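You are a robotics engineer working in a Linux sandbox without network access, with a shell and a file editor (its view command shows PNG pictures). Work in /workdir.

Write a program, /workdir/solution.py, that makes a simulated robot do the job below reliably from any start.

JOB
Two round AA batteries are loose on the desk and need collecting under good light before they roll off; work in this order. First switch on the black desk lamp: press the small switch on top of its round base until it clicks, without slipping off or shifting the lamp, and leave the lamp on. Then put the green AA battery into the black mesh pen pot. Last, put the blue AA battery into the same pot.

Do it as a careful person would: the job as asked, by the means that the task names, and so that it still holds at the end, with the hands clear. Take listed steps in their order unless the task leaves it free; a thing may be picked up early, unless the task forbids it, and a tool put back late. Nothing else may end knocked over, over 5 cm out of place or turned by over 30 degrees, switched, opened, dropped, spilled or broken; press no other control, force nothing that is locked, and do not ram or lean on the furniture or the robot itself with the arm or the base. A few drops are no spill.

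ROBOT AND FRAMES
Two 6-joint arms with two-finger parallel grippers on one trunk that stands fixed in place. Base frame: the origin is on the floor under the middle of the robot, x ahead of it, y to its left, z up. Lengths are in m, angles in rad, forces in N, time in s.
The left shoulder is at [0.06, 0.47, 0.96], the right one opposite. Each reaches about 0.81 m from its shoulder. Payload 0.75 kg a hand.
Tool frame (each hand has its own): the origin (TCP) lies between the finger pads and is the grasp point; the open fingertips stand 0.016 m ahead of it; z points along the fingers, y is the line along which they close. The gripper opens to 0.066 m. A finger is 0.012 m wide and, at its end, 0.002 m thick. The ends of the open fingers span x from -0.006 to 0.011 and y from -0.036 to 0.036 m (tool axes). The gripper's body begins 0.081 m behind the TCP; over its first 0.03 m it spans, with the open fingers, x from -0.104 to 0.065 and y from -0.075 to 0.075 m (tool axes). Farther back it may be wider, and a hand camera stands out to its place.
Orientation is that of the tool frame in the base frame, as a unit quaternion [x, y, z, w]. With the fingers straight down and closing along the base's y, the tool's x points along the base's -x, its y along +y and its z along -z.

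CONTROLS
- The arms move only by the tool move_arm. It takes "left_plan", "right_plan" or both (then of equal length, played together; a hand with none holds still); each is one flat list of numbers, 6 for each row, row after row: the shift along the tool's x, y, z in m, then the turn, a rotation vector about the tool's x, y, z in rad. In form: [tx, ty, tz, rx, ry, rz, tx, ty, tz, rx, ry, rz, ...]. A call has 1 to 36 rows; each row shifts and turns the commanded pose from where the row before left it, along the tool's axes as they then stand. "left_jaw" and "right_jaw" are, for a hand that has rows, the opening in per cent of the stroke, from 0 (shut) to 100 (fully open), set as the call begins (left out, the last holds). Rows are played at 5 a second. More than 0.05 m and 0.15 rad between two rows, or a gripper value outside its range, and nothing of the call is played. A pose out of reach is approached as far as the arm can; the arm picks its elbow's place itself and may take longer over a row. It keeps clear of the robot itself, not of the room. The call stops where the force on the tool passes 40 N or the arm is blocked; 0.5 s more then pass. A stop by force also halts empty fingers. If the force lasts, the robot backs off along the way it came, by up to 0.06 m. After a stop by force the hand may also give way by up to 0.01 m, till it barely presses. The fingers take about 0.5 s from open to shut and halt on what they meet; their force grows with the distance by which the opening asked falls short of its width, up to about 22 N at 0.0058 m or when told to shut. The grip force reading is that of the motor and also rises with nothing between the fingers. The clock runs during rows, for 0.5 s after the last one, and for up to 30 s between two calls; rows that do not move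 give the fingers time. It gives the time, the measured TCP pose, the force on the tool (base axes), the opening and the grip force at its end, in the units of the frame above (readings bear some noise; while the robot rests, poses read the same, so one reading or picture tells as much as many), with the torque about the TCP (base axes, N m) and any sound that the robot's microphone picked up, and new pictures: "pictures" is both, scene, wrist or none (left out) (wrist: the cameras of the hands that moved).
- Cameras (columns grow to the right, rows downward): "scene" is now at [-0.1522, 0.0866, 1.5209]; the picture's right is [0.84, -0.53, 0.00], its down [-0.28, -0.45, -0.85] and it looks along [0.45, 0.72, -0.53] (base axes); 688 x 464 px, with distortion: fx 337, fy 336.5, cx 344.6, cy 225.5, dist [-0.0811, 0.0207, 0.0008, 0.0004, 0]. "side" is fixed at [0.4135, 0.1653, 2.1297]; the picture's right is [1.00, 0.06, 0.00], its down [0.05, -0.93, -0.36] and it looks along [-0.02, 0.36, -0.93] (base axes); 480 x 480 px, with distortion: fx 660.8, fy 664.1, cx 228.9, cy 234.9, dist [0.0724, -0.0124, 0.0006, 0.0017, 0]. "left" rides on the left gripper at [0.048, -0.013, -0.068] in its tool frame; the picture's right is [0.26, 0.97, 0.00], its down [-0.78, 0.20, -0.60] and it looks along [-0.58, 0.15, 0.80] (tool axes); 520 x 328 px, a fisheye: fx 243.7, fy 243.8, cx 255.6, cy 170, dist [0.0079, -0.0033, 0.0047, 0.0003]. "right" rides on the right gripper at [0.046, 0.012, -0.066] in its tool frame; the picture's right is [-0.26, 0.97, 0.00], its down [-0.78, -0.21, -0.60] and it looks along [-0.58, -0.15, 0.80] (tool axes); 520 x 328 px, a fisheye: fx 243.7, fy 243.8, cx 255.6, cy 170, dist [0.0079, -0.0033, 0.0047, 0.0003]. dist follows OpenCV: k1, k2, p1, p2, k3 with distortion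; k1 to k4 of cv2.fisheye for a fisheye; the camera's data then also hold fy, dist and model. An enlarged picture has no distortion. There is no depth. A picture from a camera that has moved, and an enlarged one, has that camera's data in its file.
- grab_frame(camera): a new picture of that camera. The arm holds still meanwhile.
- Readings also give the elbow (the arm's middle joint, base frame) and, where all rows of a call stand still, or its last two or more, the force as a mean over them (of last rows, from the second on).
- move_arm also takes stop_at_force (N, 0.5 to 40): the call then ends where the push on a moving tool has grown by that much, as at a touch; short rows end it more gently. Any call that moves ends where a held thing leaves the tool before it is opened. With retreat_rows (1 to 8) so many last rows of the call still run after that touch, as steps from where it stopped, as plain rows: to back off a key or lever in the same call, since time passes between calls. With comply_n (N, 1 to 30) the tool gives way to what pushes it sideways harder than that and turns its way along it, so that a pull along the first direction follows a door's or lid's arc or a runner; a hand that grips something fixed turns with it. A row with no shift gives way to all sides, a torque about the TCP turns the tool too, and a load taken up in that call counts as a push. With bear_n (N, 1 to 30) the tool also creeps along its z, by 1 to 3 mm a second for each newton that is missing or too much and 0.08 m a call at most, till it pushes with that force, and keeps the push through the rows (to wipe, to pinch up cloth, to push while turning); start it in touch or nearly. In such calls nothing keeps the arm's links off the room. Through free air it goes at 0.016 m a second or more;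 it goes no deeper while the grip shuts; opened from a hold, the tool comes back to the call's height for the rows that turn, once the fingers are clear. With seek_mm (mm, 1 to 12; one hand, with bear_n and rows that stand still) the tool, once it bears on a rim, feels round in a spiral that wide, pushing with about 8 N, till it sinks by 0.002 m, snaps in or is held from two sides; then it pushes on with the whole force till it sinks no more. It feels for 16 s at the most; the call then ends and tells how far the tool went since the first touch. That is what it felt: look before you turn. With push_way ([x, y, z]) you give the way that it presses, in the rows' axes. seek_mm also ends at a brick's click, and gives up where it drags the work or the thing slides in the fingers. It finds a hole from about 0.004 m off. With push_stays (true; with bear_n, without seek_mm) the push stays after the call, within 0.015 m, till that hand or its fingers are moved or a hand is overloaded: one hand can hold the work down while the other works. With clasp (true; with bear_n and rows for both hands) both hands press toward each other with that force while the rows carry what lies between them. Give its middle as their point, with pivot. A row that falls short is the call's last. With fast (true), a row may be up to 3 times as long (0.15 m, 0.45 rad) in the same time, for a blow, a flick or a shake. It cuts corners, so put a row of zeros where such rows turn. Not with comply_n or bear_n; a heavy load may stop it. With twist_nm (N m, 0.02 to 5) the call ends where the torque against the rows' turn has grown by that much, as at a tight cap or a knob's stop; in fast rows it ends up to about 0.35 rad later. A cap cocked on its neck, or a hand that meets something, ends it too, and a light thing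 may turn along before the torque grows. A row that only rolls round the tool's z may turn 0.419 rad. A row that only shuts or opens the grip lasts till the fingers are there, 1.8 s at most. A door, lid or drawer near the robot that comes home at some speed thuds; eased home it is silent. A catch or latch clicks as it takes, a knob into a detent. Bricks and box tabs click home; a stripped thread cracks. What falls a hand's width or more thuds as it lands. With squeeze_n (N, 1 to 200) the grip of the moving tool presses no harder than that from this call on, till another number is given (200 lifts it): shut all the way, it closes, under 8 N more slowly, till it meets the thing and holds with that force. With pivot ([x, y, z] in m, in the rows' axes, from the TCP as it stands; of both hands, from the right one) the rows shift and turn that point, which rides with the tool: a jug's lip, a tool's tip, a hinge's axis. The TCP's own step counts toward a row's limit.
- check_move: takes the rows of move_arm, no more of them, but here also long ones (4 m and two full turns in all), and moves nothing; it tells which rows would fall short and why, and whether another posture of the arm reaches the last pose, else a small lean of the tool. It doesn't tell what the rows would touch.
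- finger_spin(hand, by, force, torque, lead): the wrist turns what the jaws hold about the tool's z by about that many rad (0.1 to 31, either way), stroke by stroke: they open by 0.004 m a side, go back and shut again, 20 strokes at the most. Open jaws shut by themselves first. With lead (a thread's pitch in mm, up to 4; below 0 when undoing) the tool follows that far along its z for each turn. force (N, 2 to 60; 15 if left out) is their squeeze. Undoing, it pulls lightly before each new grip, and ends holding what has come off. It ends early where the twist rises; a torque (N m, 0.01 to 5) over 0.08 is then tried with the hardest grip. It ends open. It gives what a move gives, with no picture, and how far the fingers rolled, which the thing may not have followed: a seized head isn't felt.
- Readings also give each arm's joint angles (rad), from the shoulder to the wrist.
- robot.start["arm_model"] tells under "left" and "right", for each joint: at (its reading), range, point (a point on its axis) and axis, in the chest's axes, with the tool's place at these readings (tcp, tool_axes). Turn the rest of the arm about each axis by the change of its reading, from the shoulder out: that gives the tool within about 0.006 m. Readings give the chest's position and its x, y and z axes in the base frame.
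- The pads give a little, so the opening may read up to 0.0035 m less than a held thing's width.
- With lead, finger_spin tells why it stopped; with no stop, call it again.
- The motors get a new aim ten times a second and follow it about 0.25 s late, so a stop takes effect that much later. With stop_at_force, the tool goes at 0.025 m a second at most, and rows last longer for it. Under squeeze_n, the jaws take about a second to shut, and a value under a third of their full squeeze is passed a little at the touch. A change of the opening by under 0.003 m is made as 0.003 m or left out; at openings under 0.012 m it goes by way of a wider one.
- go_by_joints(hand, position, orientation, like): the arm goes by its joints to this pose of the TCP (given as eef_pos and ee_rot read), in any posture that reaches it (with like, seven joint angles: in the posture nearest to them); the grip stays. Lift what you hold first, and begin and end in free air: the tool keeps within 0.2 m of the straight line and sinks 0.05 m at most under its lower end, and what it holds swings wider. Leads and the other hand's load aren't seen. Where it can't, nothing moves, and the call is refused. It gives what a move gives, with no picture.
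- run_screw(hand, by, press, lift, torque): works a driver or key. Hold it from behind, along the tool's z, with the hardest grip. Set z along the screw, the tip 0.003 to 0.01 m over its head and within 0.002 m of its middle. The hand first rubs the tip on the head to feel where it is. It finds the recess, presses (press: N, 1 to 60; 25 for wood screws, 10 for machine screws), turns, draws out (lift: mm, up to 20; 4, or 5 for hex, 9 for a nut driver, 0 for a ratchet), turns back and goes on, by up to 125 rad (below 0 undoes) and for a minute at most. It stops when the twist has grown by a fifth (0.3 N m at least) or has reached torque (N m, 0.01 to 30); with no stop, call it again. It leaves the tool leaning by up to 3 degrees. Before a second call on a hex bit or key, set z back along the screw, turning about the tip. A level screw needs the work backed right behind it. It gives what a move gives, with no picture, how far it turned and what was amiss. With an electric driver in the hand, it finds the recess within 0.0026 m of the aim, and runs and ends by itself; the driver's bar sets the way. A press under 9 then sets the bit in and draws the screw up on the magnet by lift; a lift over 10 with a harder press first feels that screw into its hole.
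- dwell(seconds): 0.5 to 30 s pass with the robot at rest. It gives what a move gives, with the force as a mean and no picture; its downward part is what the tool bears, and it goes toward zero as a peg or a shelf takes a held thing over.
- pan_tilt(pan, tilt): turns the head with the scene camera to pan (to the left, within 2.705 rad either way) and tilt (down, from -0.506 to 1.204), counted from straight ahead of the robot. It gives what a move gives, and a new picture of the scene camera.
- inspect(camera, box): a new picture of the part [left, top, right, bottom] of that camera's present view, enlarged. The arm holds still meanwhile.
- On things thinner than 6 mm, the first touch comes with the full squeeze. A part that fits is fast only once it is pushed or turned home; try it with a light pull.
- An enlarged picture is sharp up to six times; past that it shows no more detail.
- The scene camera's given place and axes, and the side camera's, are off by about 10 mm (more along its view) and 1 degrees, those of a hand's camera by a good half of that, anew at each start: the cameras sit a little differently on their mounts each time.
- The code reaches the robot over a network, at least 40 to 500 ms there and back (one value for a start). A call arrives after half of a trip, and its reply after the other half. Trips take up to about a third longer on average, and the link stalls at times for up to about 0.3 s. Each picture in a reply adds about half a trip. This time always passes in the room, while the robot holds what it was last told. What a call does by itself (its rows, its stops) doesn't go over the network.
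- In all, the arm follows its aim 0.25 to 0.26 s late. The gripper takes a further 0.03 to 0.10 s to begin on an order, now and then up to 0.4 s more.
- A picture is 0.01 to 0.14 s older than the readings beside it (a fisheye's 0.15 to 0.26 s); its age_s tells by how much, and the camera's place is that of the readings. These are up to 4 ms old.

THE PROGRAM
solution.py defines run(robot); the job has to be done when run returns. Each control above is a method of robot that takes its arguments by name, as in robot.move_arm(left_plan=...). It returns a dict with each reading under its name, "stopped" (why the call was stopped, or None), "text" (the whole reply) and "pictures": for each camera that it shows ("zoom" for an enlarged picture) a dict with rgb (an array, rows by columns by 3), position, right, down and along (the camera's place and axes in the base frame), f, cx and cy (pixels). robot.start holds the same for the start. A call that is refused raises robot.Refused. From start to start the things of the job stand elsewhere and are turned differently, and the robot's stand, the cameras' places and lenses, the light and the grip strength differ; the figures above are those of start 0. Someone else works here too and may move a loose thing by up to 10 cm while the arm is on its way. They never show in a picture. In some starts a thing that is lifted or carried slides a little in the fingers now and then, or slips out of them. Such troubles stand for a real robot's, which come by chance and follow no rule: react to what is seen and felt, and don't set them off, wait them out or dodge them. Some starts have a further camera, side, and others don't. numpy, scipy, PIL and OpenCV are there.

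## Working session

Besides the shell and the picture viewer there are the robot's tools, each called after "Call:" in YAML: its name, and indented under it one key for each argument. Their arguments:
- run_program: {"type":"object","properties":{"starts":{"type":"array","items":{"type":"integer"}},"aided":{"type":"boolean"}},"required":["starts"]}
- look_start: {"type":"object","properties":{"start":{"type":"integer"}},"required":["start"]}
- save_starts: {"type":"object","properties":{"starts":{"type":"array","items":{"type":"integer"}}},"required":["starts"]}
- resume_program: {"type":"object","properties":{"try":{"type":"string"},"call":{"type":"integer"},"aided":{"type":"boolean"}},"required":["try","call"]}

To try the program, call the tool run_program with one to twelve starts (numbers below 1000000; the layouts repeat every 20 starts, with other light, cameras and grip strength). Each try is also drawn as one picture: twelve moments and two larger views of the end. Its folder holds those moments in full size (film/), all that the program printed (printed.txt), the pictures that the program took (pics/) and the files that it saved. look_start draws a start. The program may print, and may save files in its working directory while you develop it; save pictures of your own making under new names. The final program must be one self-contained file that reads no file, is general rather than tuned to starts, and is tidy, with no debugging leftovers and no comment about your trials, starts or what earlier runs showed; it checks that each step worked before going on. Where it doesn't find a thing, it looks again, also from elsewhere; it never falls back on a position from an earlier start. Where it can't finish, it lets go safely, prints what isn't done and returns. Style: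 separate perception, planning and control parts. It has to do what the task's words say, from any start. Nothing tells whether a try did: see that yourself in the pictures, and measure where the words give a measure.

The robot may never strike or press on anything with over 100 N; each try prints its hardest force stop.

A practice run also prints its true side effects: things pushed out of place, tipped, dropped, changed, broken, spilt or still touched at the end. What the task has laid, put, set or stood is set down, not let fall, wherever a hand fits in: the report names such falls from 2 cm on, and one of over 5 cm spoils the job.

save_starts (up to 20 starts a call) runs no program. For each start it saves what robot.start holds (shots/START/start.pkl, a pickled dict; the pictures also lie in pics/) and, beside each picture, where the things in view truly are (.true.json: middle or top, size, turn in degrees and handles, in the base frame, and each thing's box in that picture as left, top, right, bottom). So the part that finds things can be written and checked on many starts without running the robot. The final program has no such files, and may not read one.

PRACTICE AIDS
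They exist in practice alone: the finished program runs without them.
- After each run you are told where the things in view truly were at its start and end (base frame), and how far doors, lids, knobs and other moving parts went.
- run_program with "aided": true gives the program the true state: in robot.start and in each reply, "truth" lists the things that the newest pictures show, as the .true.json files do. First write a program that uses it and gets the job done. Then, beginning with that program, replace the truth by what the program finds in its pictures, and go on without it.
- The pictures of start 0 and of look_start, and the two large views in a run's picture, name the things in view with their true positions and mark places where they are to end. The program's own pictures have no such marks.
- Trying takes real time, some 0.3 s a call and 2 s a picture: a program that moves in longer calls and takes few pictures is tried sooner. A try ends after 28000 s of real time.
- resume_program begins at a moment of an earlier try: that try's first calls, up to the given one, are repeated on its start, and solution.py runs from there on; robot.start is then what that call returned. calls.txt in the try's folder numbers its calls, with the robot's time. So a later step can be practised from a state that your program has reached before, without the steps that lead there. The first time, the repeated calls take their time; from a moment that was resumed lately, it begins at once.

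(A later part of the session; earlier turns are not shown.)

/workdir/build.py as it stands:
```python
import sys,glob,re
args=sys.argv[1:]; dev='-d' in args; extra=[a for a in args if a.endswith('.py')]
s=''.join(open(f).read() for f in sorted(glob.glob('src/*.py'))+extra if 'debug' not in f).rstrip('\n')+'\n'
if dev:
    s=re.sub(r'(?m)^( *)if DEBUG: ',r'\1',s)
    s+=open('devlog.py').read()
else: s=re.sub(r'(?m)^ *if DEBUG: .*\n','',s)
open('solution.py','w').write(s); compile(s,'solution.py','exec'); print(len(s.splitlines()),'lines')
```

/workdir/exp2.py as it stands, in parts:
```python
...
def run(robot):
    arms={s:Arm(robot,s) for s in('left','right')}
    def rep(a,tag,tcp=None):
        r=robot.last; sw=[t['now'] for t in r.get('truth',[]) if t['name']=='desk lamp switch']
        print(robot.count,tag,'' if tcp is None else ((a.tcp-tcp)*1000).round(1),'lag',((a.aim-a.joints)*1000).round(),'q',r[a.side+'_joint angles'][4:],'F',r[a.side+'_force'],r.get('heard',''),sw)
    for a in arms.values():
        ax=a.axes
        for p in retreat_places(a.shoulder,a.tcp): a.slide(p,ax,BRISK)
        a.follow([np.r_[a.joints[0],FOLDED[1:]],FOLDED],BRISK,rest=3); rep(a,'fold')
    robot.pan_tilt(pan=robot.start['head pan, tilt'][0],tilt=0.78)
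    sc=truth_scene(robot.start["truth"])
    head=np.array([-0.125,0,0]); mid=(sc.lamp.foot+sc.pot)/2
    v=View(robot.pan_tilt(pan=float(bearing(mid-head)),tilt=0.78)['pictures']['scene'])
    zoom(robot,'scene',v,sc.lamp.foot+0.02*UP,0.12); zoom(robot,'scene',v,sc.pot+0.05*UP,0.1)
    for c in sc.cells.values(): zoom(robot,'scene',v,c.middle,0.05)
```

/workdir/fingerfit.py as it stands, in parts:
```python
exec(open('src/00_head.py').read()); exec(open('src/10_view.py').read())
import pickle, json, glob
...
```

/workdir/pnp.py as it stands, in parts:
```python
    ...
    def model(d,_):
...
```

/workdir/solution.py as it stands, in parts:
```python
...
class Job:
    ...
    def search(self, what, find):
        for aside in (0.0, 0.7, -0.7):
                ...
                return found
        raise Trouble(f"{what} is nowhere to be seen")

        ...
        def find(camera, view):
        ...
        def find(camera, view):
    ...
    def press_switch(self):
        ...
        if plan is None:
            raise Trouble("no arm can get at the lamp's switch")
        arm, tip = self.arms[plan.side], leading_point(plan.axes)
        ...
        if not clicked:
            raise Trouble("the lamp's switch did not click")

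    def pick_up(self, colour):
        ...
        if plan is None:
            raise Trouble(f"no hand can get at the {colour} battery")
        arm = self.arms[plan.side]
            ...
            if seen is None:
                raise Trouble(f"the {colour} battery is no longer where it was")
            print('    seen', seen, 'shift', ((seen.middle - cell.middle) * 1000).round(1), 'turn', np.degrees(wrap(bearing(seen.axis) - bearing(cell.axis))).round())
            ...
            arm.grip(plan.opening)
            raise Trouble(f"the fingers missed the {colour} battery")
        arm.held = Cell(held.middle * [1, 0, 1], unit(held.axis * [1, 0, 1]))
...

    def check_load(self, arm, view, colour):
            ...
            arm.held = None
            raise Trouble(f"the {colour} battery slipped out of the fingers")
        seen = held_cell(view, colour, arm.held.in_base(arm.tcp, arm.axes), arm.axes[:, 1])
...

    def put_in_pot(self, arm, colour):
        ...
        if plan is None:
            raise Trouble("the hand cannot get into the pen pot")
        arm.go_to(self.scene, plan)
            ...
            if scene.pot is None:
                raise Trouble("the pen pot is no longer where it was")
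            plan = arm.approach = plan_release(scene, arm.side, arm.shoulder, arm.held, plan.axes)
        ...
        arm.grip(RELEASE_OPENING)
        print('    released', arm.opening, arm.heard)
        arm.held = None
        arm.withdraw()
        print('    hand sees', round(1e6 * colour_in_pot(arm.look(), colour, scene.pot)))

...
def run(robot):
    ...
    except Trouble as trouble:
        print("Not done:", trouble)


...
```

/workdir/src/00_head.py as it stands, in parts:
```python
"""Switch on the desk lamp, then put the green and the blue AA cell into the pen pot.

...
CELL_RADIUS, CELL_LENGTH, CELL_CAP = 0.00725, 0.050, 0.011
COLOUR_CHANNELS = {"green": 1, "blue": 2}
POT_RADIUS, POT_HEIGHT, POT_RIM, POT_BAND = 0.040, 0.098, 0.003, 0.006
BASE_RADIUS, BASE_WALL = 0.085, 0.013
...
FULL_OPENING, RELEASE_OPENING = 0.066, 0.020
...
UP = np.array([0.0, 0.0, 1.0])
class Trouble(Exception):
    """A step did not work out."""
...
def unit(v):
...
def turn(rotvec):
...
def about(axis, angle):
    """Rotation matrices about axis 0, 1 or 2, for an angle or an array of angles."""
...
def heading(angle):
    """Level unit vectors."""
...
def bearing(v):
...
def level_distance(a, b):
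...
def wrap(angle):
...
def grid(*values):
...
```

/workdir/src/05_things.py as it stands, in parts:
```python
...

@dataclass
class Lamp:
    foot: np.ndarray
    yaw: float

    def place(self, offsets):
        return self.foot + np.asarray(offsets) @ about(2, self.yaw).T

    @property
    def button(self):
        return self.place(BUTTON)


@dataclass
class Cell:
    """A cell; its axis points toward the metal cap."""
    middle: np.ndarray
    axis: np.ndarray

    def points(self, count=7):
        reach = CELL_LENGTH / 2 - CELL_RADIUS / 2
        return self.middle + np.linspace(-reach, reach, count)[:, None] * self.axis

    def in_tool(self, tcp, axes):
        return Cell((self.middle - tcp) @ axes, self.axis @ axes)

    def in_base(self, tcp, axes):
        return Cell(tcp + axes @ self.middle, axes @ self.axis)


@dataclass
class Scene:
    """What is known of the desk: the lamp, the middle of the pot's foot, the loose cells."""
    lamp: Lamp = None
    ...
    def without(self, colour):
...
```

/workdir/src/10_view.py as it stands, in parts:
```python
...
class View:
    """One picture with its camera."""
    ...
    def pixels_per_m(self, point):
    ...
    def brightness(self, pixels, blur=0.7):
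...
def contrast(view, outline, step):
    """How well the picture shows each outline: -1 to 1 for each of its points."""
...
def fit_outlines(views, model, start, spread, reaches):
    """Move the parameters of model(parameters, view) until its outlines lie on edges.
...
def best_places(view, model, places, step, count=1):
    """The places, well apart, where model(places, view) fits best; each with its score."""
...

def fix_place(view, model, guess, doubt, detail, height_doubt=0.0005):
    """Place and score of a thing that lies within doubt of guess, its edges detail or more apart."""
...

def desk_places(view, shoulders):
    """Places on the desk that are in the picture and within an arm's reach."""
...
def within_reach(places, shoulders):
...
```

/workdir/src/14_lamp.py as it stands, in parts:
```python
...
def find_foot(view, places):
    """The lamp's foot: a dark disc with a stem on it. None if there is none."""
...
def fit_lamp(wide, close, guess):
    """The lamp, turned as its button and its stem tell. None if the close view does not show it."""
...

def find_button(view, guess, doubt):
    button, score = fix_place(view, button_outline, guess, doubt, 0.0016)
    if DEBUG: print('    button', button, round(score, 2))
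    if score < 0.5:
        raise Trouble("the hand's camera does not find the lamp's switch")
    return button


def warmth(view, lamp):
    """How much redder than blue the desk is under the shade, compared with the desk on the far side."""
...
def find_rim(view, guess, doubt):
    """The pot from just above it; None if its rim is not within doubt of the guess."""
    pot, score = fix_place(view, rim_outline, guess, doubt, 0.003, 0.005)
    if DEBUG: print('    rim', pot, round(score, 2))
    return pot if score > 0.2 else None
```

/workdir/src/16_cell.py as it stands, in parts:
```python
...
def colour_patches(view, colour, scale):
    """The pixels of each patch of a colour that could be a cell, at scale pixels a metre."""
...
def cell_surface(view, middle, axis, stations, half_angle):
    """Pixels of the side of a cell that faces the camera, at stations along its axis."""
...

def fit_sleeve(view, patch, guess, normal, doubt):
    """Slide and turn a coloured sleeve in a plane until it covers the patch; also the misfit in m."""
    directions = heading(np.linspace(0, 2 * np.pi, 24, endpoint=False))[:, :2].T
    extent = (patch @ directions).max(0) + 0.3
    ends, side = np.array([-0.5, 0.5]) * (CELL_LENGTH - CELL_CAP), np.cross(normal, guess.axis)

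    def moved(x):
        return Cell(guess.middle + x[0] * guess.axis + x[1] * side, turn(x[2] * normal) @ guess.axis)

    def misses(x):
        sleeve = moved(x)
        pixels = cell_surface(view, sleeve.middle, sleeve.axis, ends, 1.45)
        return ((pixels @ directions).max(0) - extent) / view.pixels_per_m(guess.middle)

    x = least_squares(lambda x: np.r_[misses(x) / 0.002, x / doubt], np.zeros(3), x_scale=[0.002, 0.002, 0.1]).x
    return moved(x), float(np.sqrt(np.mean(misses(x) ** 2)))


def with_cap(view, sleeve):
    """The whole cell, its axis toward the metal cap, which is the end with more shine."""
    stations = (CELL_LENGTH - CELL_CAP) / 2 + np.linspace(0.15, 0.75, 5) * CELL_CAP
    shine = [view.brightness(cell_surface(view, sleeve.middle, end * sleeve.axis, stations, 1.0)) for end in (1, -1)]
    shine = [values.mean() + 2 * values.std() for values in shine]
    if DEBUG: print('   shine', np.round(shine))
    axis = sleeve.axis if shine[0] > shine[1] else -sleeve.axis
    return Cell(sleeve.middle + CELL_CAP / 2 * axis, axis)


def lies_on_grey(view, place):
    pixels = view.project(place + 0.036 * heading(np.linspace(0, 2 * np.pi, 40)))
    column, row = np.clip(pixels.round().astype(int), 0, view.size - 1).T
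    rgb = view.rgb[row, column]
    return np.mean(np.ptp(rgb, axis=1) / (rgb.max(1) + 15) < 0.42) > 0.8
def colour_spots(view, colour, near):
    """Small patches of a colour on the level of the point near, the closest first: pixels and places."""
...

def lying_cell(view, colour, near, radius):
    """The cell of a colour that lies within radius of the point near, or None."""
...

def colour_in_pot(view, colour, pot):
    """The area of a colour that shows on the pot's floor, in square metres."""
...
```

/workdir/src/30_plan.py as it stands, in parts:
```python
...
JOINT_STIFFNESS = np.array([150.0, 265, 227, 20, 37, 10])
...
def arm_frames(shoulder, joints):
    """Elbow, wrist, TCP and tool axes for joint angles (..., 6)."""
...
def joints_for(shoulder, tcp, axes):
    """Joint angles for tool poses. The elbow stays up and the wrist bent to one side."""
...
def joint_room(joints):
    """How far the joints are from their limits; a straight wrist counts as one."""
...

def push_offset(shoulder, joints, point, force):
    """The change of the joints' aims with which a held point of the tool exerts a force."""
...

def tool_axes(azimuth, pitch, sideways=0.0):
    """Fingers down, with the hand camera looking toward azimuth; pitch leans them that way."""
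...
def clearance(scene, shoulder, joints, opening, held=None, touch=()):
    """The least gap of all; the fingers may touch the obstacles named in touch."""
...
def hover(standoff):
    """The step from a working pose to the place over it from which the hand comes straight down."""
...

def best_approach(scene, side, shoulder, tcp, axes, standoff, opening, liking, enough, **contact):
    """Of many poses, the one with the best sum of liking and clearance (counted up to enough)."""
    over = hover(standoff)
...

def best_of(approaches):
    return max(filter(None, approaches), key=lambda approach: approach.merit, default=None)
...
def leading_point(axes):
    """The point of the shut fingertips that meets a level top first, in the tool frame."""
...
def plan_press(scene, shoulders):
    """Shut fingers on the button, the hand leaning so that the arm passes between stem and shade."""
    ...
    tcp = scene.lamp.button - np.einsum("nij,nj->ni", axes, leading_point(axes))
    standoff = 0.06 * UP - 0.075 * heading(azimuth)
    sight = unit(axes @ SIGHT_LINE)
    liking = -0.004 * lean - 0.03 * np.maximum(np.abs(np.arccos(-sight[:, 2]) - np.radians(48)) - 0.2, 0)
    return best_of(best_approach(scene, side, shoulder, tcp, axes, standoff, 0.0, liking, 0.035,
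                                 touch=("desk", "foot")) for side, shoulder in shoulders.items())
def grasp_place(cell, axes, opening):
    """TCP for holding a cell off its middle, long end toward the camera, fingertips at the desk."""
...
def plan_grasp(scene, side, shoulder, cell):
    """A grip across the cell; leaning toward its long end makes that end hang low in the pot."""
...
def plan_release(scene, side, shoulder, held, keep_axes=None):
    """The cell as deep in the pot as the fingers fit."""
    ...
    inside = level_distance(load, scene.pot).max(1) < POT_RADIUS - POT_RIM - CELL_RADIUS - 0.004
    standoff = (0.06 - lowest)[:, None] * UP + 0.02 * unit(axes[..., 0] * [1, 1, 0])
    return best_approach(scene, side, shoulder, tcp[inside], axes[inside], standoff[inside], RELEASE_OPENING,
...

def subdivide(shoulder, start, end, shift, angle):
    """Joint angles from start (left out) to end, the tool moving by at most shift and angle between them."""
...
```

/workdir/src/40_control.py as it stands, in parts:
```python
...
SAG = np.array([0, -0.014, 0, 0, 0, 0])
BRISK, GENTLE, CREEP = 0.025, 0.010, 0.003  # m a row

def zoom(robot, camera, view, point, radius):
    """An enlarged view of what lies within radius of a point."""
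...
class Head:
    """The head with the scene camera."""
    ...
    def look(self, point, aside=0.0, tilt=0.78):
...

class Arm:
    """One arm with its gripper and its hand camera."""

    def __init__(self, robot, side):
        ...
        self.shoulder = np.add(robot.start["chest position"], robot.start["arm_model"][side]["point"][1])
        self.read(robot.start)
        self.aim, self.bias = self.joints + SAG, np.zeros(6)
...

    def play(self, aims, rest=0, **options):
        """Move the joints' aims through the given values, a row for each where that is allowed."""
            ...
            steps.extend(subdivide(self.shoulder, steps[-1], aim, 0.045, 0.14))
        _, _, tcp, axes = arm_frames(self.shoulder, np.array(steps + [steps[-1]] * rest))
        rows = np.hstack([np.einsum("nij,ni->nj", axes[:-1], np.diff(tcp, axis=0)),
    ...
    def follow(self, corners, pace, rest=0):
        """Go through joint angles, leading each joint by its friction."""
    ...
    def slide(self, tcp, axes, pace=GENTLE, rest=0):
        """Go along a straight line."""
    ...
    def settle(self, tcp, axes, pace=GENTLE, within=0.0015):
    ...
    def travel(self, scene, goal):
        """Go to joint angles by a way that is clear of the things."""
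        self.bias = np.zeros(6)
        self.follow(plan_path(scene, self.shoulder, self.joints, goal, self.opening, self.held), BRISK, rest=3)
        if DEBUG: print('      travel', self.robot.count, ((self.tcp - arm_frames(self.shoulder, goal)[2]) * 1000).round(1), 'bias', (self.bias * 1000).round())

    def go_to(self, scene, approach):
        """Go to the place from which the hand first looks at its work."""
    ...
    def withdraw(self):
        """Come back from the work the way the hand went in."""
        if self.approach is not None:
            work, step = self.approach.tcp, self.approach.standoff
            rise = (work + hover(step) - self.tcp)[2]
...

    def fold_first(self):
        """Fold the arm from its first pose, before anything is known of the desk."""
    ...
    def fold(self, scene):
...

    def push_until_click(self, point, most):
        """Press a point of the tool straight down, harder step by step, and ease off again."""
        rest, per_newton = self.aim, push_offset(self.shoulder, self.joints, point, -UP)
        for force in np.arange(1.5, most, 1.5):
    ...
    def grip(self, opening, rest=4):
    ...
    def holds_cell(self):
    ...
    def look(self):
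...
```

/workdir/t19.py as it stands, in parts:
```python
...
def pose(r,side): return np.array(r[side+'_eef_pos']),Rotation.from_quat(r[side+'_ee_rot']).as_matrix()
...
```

```bash
cd /workdir && cp -r src src_v1 && python3 - <<'E'
import re
def sub(f,a,b):
    s=open('src/'+f).read(); assert s.count(a)==1,(f,a,s.count(a)); open('src/'+f,'w').write(s.replace(a,b))
def between(f,a,b,new):
    s=open('src/'+f).read(); i=s.index(a); j=s.index(b,i) if b else len(s); open('src/'+f,'w').write(s[:i]+new+s[j:])
between('10_view.py','def fix_place','def desk_places','''def fix_place(view, model, guess, doubt, detail, depth=0.0):
    """Place and score of a thing whose edges are detail or more apart.

    It lies within doubt of the guess on its level, and within depth along the line of sight.
    """
    scale, sight = view.pixels_per_m(guess), guess - view.origin
    step = max(detail / 2 * scale, 1.0)
    shifts = np.arange(-doubt, doubt, max(0.8 * step / scale, doubt / 50))
    stride = 1.2 * detail / np.ptp(model(guess, view)[0][:, 0])
    layers = round(depth / np.linalg.norm(sight) / stride)
    offsets = (sight + np.column_stack(grid(shifts, shifts, [0]))) * (1 + stride * np.r_[-layers:layers + 1, ][:, None, None])
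    (place, _), = best_places(view, model, view.origin + offsets.reshape(-1, 3), step)
    ways = np.array([[1, 0, 0], [0, 1, 0], unit(place - view.origin)])
    x, _ = fit_outlines([view], lambda x, _: model(place + x @ ways, view), np.zeros(3),
                        [0.004, 0.004, max(depth, 0.0005)], [2 * step, 1.2 * step + 1, 2])
    place = place + x @ ways
    return place, float(contrast(view, model(place, view), step).mean())


'''.replace("np.r_[-layers:layers + 1, ]","np.arange(-layers, layers + 1)"))
between('14_lamp.py','def find_button','def warmth','''def find_button(view, guess, doubt):
    """The top of the button from close by; None if it is not within doubt of the guess."""
    button, score = fix_place(view, button_outline, guess, doubt, 0.0016, 0.7 * doubt)
    if DEBUG: print('    button', ((button - guess) * 1000).round(1), round(score, 2))
    return button if score > 0.45 else None


''')
sub('14_lamp.py',"fix_place(view, rim_outline, guess, doubt, 0.003, 0.005)","fix_place(view, rim_outline, guess, doubt, 0.003, 0.7 * doubt)")
sub('14_lamp.py',"print('    rim', pot, round(score, 2))","print('    rim', ((pot - guess) * 1000).round(1), round(score, 2))")
sub('05_things.py','''    def points(self''','''    @property
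    def sleeve(self):
        """The middle of the coloured part."""
        return self.middle - CELL_CAP / 2 * self.axis

    @staticmethod
    def with_sleeve(sleeve, axis):
        return Cell(sleeve + CELL_CAP / 2 * axis, axis)

    def points(self''')
between('16_cell.py','def fit_sleeve','def lies_on_grey','''def fit_sleeve(view, patch, guess, normal, doubt):
    """Move a cell until its sleeve covers the patch; also the misfit in m.

    doubt is for its slide along and across its axis, its turn about the normal and its distance.
    """
    directions = heading(np.linspace(0, 2 * np.pi, 24, endpoint=False))[:, :2].T
    extent = (patch @ directions).max(0) + 0.3
    ends = np.array([-0.5, 0.5]) * (CELL_LENGTH - CELL_CAP)
    ways = np.array([guess.axis, np.cross(normal, guess.axis), np.zeros(3), unit(guess.sleeve - view.origin)])

    def moved(x):
        return Cell.with_sleeve(guess.sleeve + x @ ways, turn(x[2] * normal) @ guess.axis)

    def misses(x):
        cell = moved(x)
        pixels = cell_surface(view, cell.sleeve, cell.axis, ends, 1.45)
        return ((pixels @ directions).max(0) - extent) / view.pixels_per_m(guess.middle)

    x = least_squares(lambda x: np.r_[misses(x) / 0.002, x / doubt], np.zeros(4), x_scale=[0.002, 0.002, 0.1, 0.002]).x
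    return moved(x), float(np.sqrt(np.mean(misses(x) ** 2)))


def with_cap(view, cell):
    """The cell with its axis toward the metal cap, which is the end with more shine."""
    stations = (CELL_LENGTH - CELL_CAP) / 2 + np.linspace(0.15, 0.75, 5) * CELL_CAP
    shine = [view.brightness(cell_surface(view, cell.sleeve, end * cell.axis, stations, 1.0)) for end in (1, -1)]
    shine = [values.mean() + 2 * values.std() for values in shine]
    if DEBUG: print('    shine', np.round(shine))
    return Cell.with_sleeve(cell.sleeve, cell.axis if shine[0] > shine[1] else -cell.axis)


''')
between('16_cell.py','def lying_cell','def colour_in_pot','''def lying_cell(view, colour, near, radius, depth=0.0001):
    """The cell of a colour that lies within radius of the point near, or None."""
    for patch, points in colour_spots(view, colour, near):
        middle = points.mean(0)
        axis = unit(np.linalg.svd(points - middle, full_matrices=False)[2][0] * [1, 1, 0])
        cell, misfit = fit_sleeve(view, patch, Cell.with_sleeve(middle, axis), UP, [0.02, 0.02, 2, depth])
        if DEBUG: print('   ', colour, ((cell.sleeve - near) * 1000).round(1), 'misfit', round(misfit * 1000, 1))
        if level_distance(middle, near) < radius and misfit < 0.0015 + 1.8 / view.pixels_per_m(middle):
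            return with_cap(view, cell)
    return None


def held_cell(view, colour, guess, closing):
    """The cell between the fingers, which may have slid across their closing line; None if unseen."""
    patches = colour_patches(view, colour, view.pixels_per_m(guess.sleeve))
    fits = [fit_sleeve(view, patch, guess, closing, [0.01, 0.003, 0.25, 0.0001]) for patch in patches]
    fits = [fit for fit in fits if np.linalg.norm(fit[0].middle - guess.middle) < 0.02]
    cell, misfit = min(fits, key=lambda fit: fit[1], default=(None, np.inf))
    if DEBUG: print('    held', round(misfit * 1000, 1))
    return cell if misfit < 0.003 else None


''')
between('30_plan.py','def push_offset','def tool_axes','''def point_slopes(shoulder, joints, point):
    """How a point of the tool moves with each joint: an array (6, 3)."""
    _, _, tcp, axes = arm_frames(shoulder, joints + 1e-5 * np.vstack([np.zeros(6), np.eye(6)]))
    places = tcp + axes @ point
    return (places[1:] - places[0]) / 1e-5


''')
between('30_plan.py','@dataclass\nclass Approach','def best_of','''@dataclass
class Approach:
    """A working pose of one arm. The hand comes by way of standoff and hover, both steps from that pose."""
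    side: str
    tcp: np.ndarray
    axes: np.ndarray
    hover: np.ndarray
    standoff: np.ndarray
    opening: float
    merit: float


def best_approach(scene, side, shoulder, tcp, axes, hover, standoff, opening, liking, enough, **contact):
    """Of many poses, the one with the best sum of liking and clearance (counted up to enough)."""
    way = tcp[:, None] + np.stack([0 * hover, hover / 2, hover, (hover + standoff) / 2, standoff], 1)
    joints = joints_for(shoulder, way, axes[:, None])
    room = joint_room(joints).min(1)
    usable = np.flatnonzero((room > 0) & (np.ptp(joints, axis=1).max(1) < 0.9))
    if not len(usable):
        return None
    gap = clearance(scene, shoulder, joints[usable], opening, **contact)
    merit = (np.minimum(gap.min(1), enough) + 0.3 * np.minimum(gap[:, -1], 0.06)
             + 0.03 * np.minimum(room[usable], 0.15) + liking[usable] - (gap.min(1) < 0.002))
    best = usable[merit.argmax()]
    if gap[merit.argmax()].min() < 0.002:
        return None
    return Approach(side, tcp[best], axes[best], hover[best], standoff[best], opening, merit.max())


''')
sub('30_plan.py','''    standoff = 0.06 * UP - 0.075 * heading(azimuth)
''','''    hover, standoff = 0.024 * UP - 0.014 * axes[..., 0], 0.06 * UP - 0.075 * heading(azimuth)
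''')
sub('30_plan.py','tcp, axes, standoff, 0.0, liking','tcp, axes, hover, standoff, 0.0, liking')
sub('30_plan.py','''axes, standoff,
                                 opening, liking + 0.45''','''axes,
                                 0.4 * standoff * UP, standoff, opening, liking + 0.45''')
between('30_plan.py','    standoff = (0.06 - lowest)','def subdivide','''    hover = (0.015 - lowest)[:, None] * UP
    standoff = hover + 0.045 * UP + 0.02 * unit(axes[..., 0] * [1, 1, 0])
    return best_approach(scene, side, shoulder, tcp[inside], axes[inside], hover[inside], standoff[inside],
                         RELEASE_OPENING, -0.25 * lowest[inside], 0.007, held=held)


''')
sub('40_control.py','''BRISK, GENTLE''','''OFFSET_DOUBT = np.diag(np.radians([1, 1, 1, 3, 3, 3]) ** 2)
BRISK, GENTLE''')
sub('40_control.py','''class Arm:
''','''class JointOffsets:
    """How far an arm's true joint angles are from its readings, as a Kalman filter."""

    def __init__(self):
        self.mean, self.doubt = np.zeros(6), OFFSET_DOUBT

    def loosen(self, share):
        self.doubt = (1 - share) * self.doubt + share * OFFSET_DOUBT

    def learn(self, slopes, sight, miss):
        """Take in that a point seen along sight lies off by miss; returns the change of the offsets."""
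        noise = 0.003 ** 2 * (sight @ sight) * np.eye(3) + 0.025 ** 2 * np.outer(sight, sight)
        gain = self.doubt @ slopes @ np.linalg.inv(slopes.T @ self.doubt @ slopes + noise)
        self.mean, self.doubt = self.mean + gain @ miss, self.doubt - gain @ slopes.T @ self.doubt
        self.loosen(0.03)
        return gain @ miss


class Arm:
''')
between('40_control.py','        self.read(robot.start)','    def play','''        self.offsets = JointOffsets()
        self.read(robot.start)
        self.aim, self.bias = self.joints + SAG, np.zeros(6)
        camera = View(robot.start["pictures"][side])
        self.mount = (camera.origin - self.tcp) @ self.axes, self.axes.T @ camera.axes
        self.calibrated, self.held, self.approach = False, None, None

    def read(self, reply):
        axes = Rotation.from_quat(reply[f"{self.side}_ee_rot"]).as_matrix()
        self.stand_at(joints_for(self.shoulder, np.array(reply[f"{self.side}_eef_pos"]), axes) + self.offsets.mean)
        self.opening = reply[f"{self.side}_grip_width"]
        self.heard = str(reply.get("heard", ""))
        if DEBUG: self.force = reply[f"{self.side}_force"]

    def stand_at(self, joints):
        self.joints = joints
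        _, _, self.tcp, self.axes = arm_frames(self.shoulder, joints)

    def correct(self, view, seen, known):
        """Correct the arm's idea of its own pose by a point that its camera has seen off its known place."""
        slopes = point_slopes(self.shoulder, self.joints, (seen - self.tcp) @ self.axes)
        change = self.offsets.learn(slopes, seen - view.origin, known - seen)
        self.aim = self.aim + change
        if DEBUG: before = self.tcp
        self.stand_at(self.joints + change)
        if DEBUG: print('      offsets', np.degrees(self.offsets.mean).round(1), 'tcp moved', ((self.tcp - before) * 1000).round(1))

''')
sub('40_control.py',"np.array(steps + [steps[-1]] * rest))","np.array(steps + [steps[-1]] * rest) - self.offsets.mean)")
sub('40_control.py','''        self.bias = np.zeros(6)
        self.follow(plan_path''','''        self.bias = np.zeros(6)
        self.offsets.loosen(0.3)
        self.follow(plan_path''')
between('40_control.py','            work, step = self.approach','    def fold_first','''            way, self.approach = self.approach, None
            rise = (way.tcp + way.hover - self.tcp)[2]
            if rise > 0:
                self.slide(self.tcp + rise * UP, self.axes, 0.6 * GENTLE)
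            if (way.tcp + way.standoff - self.tcp)[2] > 0.02:
                self.slide(way.tcp + way.standoff, self.axes)

''')
sub('40_control.py','''    def push_until_click''','''    def touch_down(self, tcp, axes):
        """Lower the fingers to about tcp and on, until the desk holds them back."""
        for depth in (0.002, 0.005, 0.008):
            self.slide(tcp - depth * UP, axes, 1.5 * CREEP, rest=1)
            if self.tcp[2] > tcp[2] - depth + 0.0015:
                break

    def push_until_click''')
sub('40_control.py',"push_offset(self.shoulder, self.joints, point, -UP)","point_slopes(self.shoulder, self.joints, point) @ -UP / JOINT_STIFFNESS")
E
cat > src/50_job.py <<'E'
# ------------------------------------------------------------------ the job

class Lookout:
    """Keeps the scene up to date with what the cameras show."""

    def __init__(self, robot, arms):
        self.robot, self.arms, self.head, self.scene = robot, arms, Head(robot), Scene()
        self.shoulders = {side: arm.shoulder for side, arm in arms.items()}
        self.middle = self.head.place + 0.6 * heading(robot.start["head pan, tilt"][0])

    def search(self, what, find, view):
        """What find makes of the head's present view, else of other views."""
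        found = find("scene", view)
        if found is not None:
            return found, view
        for aside in (0.7, -0.7):
            found = find("scene", self.head.look(self.middle, aside))
            if found is not None:
                return found, self.head.look(self.middle)
        raise Trouble(f"{what} is nowhere to be seen")

    def find_lamp(self, camera, view):
        foot = find_foot(view, desk_places(view, self.shoulders))
        if foot is None:
            return None
        return fit_lamp(view, zoom(self.robot, camera, view, foot + BASE_WALL * UP, 0.11), foot)

    def find_pot(self, camera, view):
        for guess, _ in best_places(view, pot_outline, desk_places(view, self.shoulders), 1.0, count=3):
            close = zoom(self.robot, camera, view, guess + POT_HEIGHT / 2 * UP, 0.09)
            pot, score = fix_place(close, pot_outline, guess, 0.015, 0.003)
            if DEBUG: print('  pot', pot, round(score, 2))
            if score > 0.3:
                return pot
        return None

    def find_cell(self, colour, camera, view):
        spots = [points.mean(0) for _, points in colour_spots(view, colour, self.scene.pot + CELL_RADIUS * UP)]
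        spots = [spot for spot in spots
                 if within_reach(spot, self.shoulders) and level_distance(spot, self.scene.pot) > POT_RADIUS]
        for spot in spots[:5]:
            cell = lying_cell(zoom(self.robot, camera, view, spot, 0.05), colour, spot, 0.03)
            if cell is not None:
                return cell
        return None

    def calibrate(self):
        foot, _ = self.search("the lamp", lambda _, view: find_foot(view, desk_places(view, self.shoulders)),
                              self.head.look(self.middle))
        self.head.calibrate(foot)
        self.middle = foot

    def survey(self, colours):
        if not self.head.calibrated:
            self.calibrate()
        scene, view = self.scene, self.head.look(self.middle)
        scene.lamp, view = self.search("the lamp", self.find_lamp, view)
        scene.pot, view = self.search("the pen pot", self.find_pot, view)
        scene.cells = {colour: cell for colour in colours if (cell := self.find_cell(colour, "scene", view))}
        self.warmth = warmth(view, scene.lamp)
        close = zoom(self.robot, "scene", view, scene.pot + 0.02 * UP, 0.06)
        self.areas = {colour: colour_in_pot(close, colour, scene.pot) for colour in COLOUR_CHANNELS}
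        if DEBUG: print('SURVEY', self.robot.count, scene, 'warmth', round(self.warmth, 3), {c: round(a * 1e6) for c, a in self.areas.items()})

    def check_unmoved(self):
        view = self.head.look(self.middle)
        if DEBUG: print('  GLANCE', self.robot.count)
        pot = self.find_pot("scene", view)
        if pot is not None and level_distance(pot, self.scene.pot) > 0.012:
            raise Trouble("the pen pot has been moved")
        for colour, cell in self.scene.cells.items():
            seen = self.find_cell(colour, "scene", view)
            if seen is not None and level_distance(seen.sleeve, cell.sleeve) > 0.012:
                raise Trouble(f"the {colour} battery has been moved")


class Job:
    def __init__(self, robot):
        self.robot = robot
        self.arms = {side: Arm(robot, side) for side in ("left", "right")}
        self.lookout = Lookout(robot, self.arms)
        self.scene, self.shoulders = self.lookout.scene, self.lookout.shoulders
        self.potted, self.lit = set(), False

    def fold_arms(self):
        for arm in self.arms.values():
            arm.fold(self.scene)

    def press_switch(self):
        plan = plan_press(self.scene, self.shoulders)
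        if plan is None:
            raise Trouble("no arm can get at the lamp's switch")
        arm, button = self.arms[plan.side], self.scene.lamp.button
        if DEBUG: print('PRESS', plan.side, joints_for(arm.shoulder, plan.tcp, plan.axes).round(2))
        arm.go_to(self.scene, plan)
        arm.calibrate()
        arm.grip(0.0)
        peek = 0.008 * UP - 0.012 * plan.axes[:, 0]
        for doubt, step in ((0.04, plan.hover), (0.015, peek), (0.006, 0.004 * UP)):
            view = arm.look()
            seen = find_button(view, button, doubt)
            if seen is None:
                raise Trouble("the hand's camera does not find the lamp's switch")
            arm.correct(view, seen, button)
            arm.settle(plan.tcp + step, plan.axes)
        if DEBUG: find_button(arm.look(), button, 0.005)
        arm.slide(plan.tcp - 0.0015 * UP, plan.axes, CREEP, rest=1)
        clicked = "click" in arm.heard or arm.push_until_click(leading_point(plan.axes), 14)
        if DEBUG: arm.look()
        if not clicked:
            raise Trouble("the lamp's switch did not click")

    def pick_up(self, colour):
        others, cell = self.scene.without(colour), self.scene.cells[colour]
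        plan = best_of(plan_grasp(others, side, shoulder, cell) for side, shoulder in list(self.shoulders.items())[:1])
        if plan is None:
            raise Trouble(f"no hand can get at the {colour} battery")
        arm = self.arms[plan.side]
        if DEBUG: print('PICK', colour, plan.side, joints_for(arm.shoulder, plan.tcp, plan.axes).round(2), plan.opening, round(plan.merit, 3))
        arm.go_to(self.scene, plan)
        arm.calibrate()
        arm.grip(plan.opening)
        self.lookout.check_unmoved()
        for radius, step in ((0.05, plan.hover), (0.02, 0.02 * UP), (0.01, 0.02 * UP)):
            view = arm.look()
            seen = lying_cell(view, colour, cell.sleeve, radius, radius / 2)
            if seen is None:
                raise Trouble(f"the {colour} battery is no longer where it was")
            axis = seen.axis @ arm.axes
            arm.correct(view, seen.sleeve, cell.sleeve)
            seen = Cell.with_sleeve(cell.sleeve, unit(arm.axes @ axis * [1, 1, 0]))
            if DEBUG: print('    turn', np.degrees(wrap(bearing(seen.axis) - bearing(cell.axis))).round())
            plan.axes = about(2, wrap(2 * (bearing(seen.axis) - bearing(cell.axis))) / 2) @ plan.axes
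            plan.tcp, cell = grasp_place(seen, plan.axes, plan.opening), seen
            arm.settle(plan.tcp + step, plan.axes, within=0.002)
        arm.touch_down(plan.tcp, plan.axes)
        held = cell.in_tool(plan.tcp, plan.axes)
        if DEBUG: lying_cell(arm.look(), colour, cell.sleeve, 0.02, 0.01)
        arm.grip(0.0)
        if DEBUG: print('    gripped', arm.opening, held)
        if not arm.holds_cell():
            arm.grip(plan.opening)
            raise Trouble(f"the fingers missed the {colour} battery")
        arm.held = Cell(held.middle * [1, 0, 1], unit(held.axis * [1, 0, 1]))
        del self.scene.cells[colour]
        arm.withdraw()
        self.check_load(arm, arm.look(), colour)
        return arm

    def check_load(self, arm, view, colour):
        if not arm.holds_cell():
            arm.held = None
            raise Trouble(f"the {colour} battery slipped out of the fingers")
        seen = held_cell(view, colour, arm.held.in_base(arm.tcp, arm.axes), arm.axes[:, 1])
        if seen is not None:
            arm.held = seen.in_tool(arm.tcp, arm.axes)
        if DEBUG: print('    load', arm.opening, arm.held)

    def put_in_pot(self, arm, colour):
        pot, plan = self.scene.pot, plan_release(self.scene, arm.side, arm.shoulder, arm.held)
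        if plan is None:
            raise Trouble("the hand cannot get into the pen pot")
        if DEBUG: print('PUT', colour, joints_for(arm.shoulder, plan.tcp, plan.axes).round(2))
        arm.go_to(self.scene, plan)
        self.lookout.check_unmoved()
        for doubt, height in ((0.04, 0.02), (0.015, 0.0), (0.008, 0.0)):
            view = arm.look()
            self.check_load(arm, view, colour)
            seen = find_rim(view, pot, doubt)
            if seen is None:
                raise Trouble("the pen pot is no longer where it was")
            arm.correct(view, seen + POT_HEIGHT * UP, pot + POT_HEIGHT * UP)
            plan = plan_release(self.scene, arm.side, arm.shoulder, arm.held, plan.axes)
            if plan is None:
                raise Trouble("the hand cannot get into the pen pot")
            arm.approach = plan
            arm.settle(plan.tcp + plan.hover + height * UP, plan.axes, within=0.002)
        arm.slide(plan.tcp, plan.axes, 0.6 * GENTLE, rest=1)
        if DEBUG: view = arm.look(); find_rim(view, pot, 0.01); self.check_load(arm, view, colour); print('    low', (arm.held.in_base(arm.tcp, arm.axes).points(2)[:, 2] - 0.770).round(3))
        arm.grip(RELEASE_OPENING)
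        if DEBUG: print('    released', arm.opening, arm.heard)
        arm.held = None
        arm.withdraw()
        if DEBUG: print('    hand sees', round(1e6 * colour_in_pot(arm.look(), colour, pot)))
        self.potted.add(colour)

    def carrier(self):
        for arm in self.arms.values():
            if not arm.holds_cell():
                arm.held = None
        return next((arm for arm in self.arms.values() if arm.held is not None), None)

    def do(self):
        for arm in self.arms.values():
            arm.fold_first()
        for _ in range(7):
            try:
                carrier = self.carrier()
                self.fold_arms()
                self.lookout.survey(COLOUR_CHANNELS)
                self.potted -= set(self.scene.cells)
                loose = [colour for colour in COLOUR_CHANNELS if colour not in self.potted]
                if self.lookout.warmth < 0.05 and not self.lit:
                    self.press_switch()
                    self.lit = True
                elif loose:
                    if carrier is None and loose[0] not in self.scene.cells:
                        raise Trouble(f"the {loose[0]} battery is nowhere to be seen")
                    self.put_in_pot(carrier or self.pick_up(loose[0]), loose[0])
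                else:
                    print("Done")
                    return
            except Trouble as trouble:
                print("Trouble:", trouble)


def run(robot):
    try:
        Job(robot).do()
    except Trouble as trouble:
        print("Not done:", trouble)
E
python3 build.py -d && python3 t17.py 2>&1 | tail -22
```

```text
1328 lines
lamp 0.92 0.8 1.62 0.84
40 lamp err [ 2. -1.  0.] 1.5 green 0 of 1 [1.6 0.7] 1.0 0; blue 0 of 3 [ 1.5 -0.5] -2.0 0; 
lamp 0.95 0.86 1.63 0.74
44 lamp err [ 0. -2. -0.] 1.5 green 0 of 1 [1.2 0.2] -1.0 0; blue 0 of 5 [ 0.3 -1.7] 1.0 0; 
lamp 0.94 0.89 1.71 0.67
49 lamp err [-1. -0. -0.] 1.0 green 0 of 1 [-0.1 -0.2] 1.0 0; blue 0 of 2 [-0.4  0.5] -0.0 0; 
lamp 0.93 0.91 1.67 0.64
52 lamp err [-1. -2. -0.] 1.0 green 0 of 3 [ 0.2 -2.1] 1.0 0; blue 0 of 2 [-0.  -2.2] 1.0 0; 
lamp 0.94 0.9 1.64 0.69
53 lamp err [ 0. -2. -0.] 2.5 green 0 of 1 [ 0.  -1.2] 1.0 0; blue 1 of 10 [-0.8 -1. ] 0.0 0; 
lamp 0.96 0.88 1.7 0.83
55 lamp err [ 0. -2. -0.] 1.0 green 0 of 1 [ 0.3 -0.9] -1.0 0; blue 0 of 5 [ 0.3 -1.4] -0.0 0; 
lamp 0.94 0.9 1.67 0.74
56 lamp err [-3. -2. -0.] 2.5 green 0 of 1 [-1.1 -0.1] -1.0 0; blue 0 of 3 [-1.5 -0.8] 1.0 0; 
lamp 0.96 0.87 1.57 0.74
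57 lamp err [-2. -1. -0.] 1.0 green 0 of 1 [-0.7 -0.8] 1.0 0; blue 0 of 2 [-1.5 -0.2] -0.0 0; 
lamp 0.94 0.9 1.63 0.72
59 lamp err [-2. -2. -0.] 1.0 green 0 of 1 [-1.3 -0.8] -1.0 0; blue 0 of 3 [-1.5 -1.5] -0.0 0; 
lamp 0.89 0.79 1.63 0.91
60 lamp err [ 2. -1.  0.] 1.0 green 0 of 1 [2.  1.4] -0.0 0; blue 0 of 2 [2.1 0.1] -2.0 0; 
```

Call:
run_program:
  starts: [61,62]
  aided: true

```text
start 61: the program ran to its end; ended at 228 s after 146 calls; force stops 0; side effects: none; picture: runs/014_start61/film.png
truly, at the start (base frame, m): desk lamp switch middle [0.517, -0.177, 0.782], slid to -0.0 (shut 0.0, open 0.002); rechargeable cell middle [0.32, 0.079, 0.767], turned 99.0 degrees; pen pot middle [0.493, 0.063, 0.809], turned -119.0 degrees; rechargeable cell middle [0.386, 0.014, 0.767], turned -48.0 degrees; desk lamp middle [0.47, -0.249, 0.988], turned 0.0 degrees; notebook middle [0.61, 0.24, 0.766], turned -2.0 degrees
truly, at the end (base frame, m): desk lamp switch middle [0.517, -0.177, 0.782], slid to -0.0 (shut 0.0, open 0.002); rechargeable cell middle [0.501, 0.076, 0.771], turned 145.0 degrees; pen pot middle [0.492, 0.063, 0.809], turned -120.0 degrees; rechargeable cell middle [0.487, 0.049, 0.771], turned 162.0 degrees
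truly, parts that move: desk lamp switch slides from 0 (shut) to 2 (open) mm: -0 at the start, -0 to 1.8 on the way, -0 at the end; fn key slides from 0 (shut) to 4 (open) mm: -0 at the start, -0 to -0 on the way, -0 at the end; menu key slides from 0 (shut) to 4 (open) mm: -0 at the start, -0 to -0 on the way, -0 at the end; right control key slides from 0 (shut) to 4 (open) mm: -0 at the start, -0 to -0 on the way, -0 at the end; left key slides from 0 (shut) to 4 (open) mm: -0 at the start, -0 to -0 on the way, -0 at the end; down key slides from 0 (shut) to 4 (open) mm: -0 at the start, -0 to -0 on the way, -0 at the end; right key slides from 0 (shut) to 4 (open) mm: -0 at the start, -0 to -0 on the way, -0 at the end; space key slides from 0 (shut) to 4 (open) mm: -0 at the start, -0 to -0 on the way, -0 at the end
Done

start 62: the program ran to its end; ended at 341 s after 199 calls; force stops 2, the hardest at 40 N; side effects: none; picture: runs/014_start62/film.png
truly, at the start (base frame, m): desk lamp switch middle [0.517, -0.177, 0.782], slid to -0.0 (shut 0.0, open 0.002); rechargeable cell middle [0.351, 0.192, 0.767], turned -62.0 degrees; pen pot middle [0.507, 0.075, 0.809], turned -5.0 degrees; rechargeable cell middle [0.284, -0.05, 0.767], turned -129.0 degrees; desk lamp middle [0.47, -0.249, 0.988], turned 0.0 degrees; notebook middle [0.61, 0.24, 0.766], turned -2.0 degrees
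truly, at the end (base frame, m): desk lamp switch middle [0.517, -0.177, 0.782], slid to -0.0 (shut 0.0, open 0.002); rechargeable cell middle [0.509, 0.092, 0.771], turned 175.0 degrees; pen pot middle [0.507, 0.074, 0.809], turned -5.0 degrees; rechargeable cell middle [0.507, 0.058, 0.771], turned 174.0 degrees
truly, parts that move: desk lamp switch slides from 0 (shut) to 2 (open) mm: -0 at the start, -0 to 1.8 on the way, -0 at the end; fn key slides from 0 (shut) to 4 (open) mm: -0 at the start, -0 to -0 on the way, -0 at the end; menu key slides from 0 (shut) to 4 (open) mm: -0 at the start, -0 to -0 on the way, -0 at the end; right control key slides from 0 (shut) to 4 (open) mm: -0 at the start, -0 to -0 on the way, -0 at the end; left key slides from 0 (shut) to 4 (open) mm: -0 at the start, -0 to -0 on the way, -0 at the end; down key slides from 0 (shut) to 4 (open) mm: -0 at the start, -0 to -0 on the way, -0 at the end; space key slides from 0 (shut) to 4 (open) mm: -0 at the start, -0 to -0 on the way, -0 at the end; right key slides from 0 (shut) to 4 (open) mm: -0 at the start, -0 to -0 on the way, -0 at the end
Trouble: the left arm was stopped (stopped in row 1 (left hand): the force on the tool passed its limit at 40 N (the readings are from after the stop); the commanded pose is now the measured one)
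Trouble: the left arm was stopped (stopped in row 1 (left hand): the force on the tool passed its limit at 40 N (the readings are from after the stop); the commanded pose is now the measured one)
Done
```

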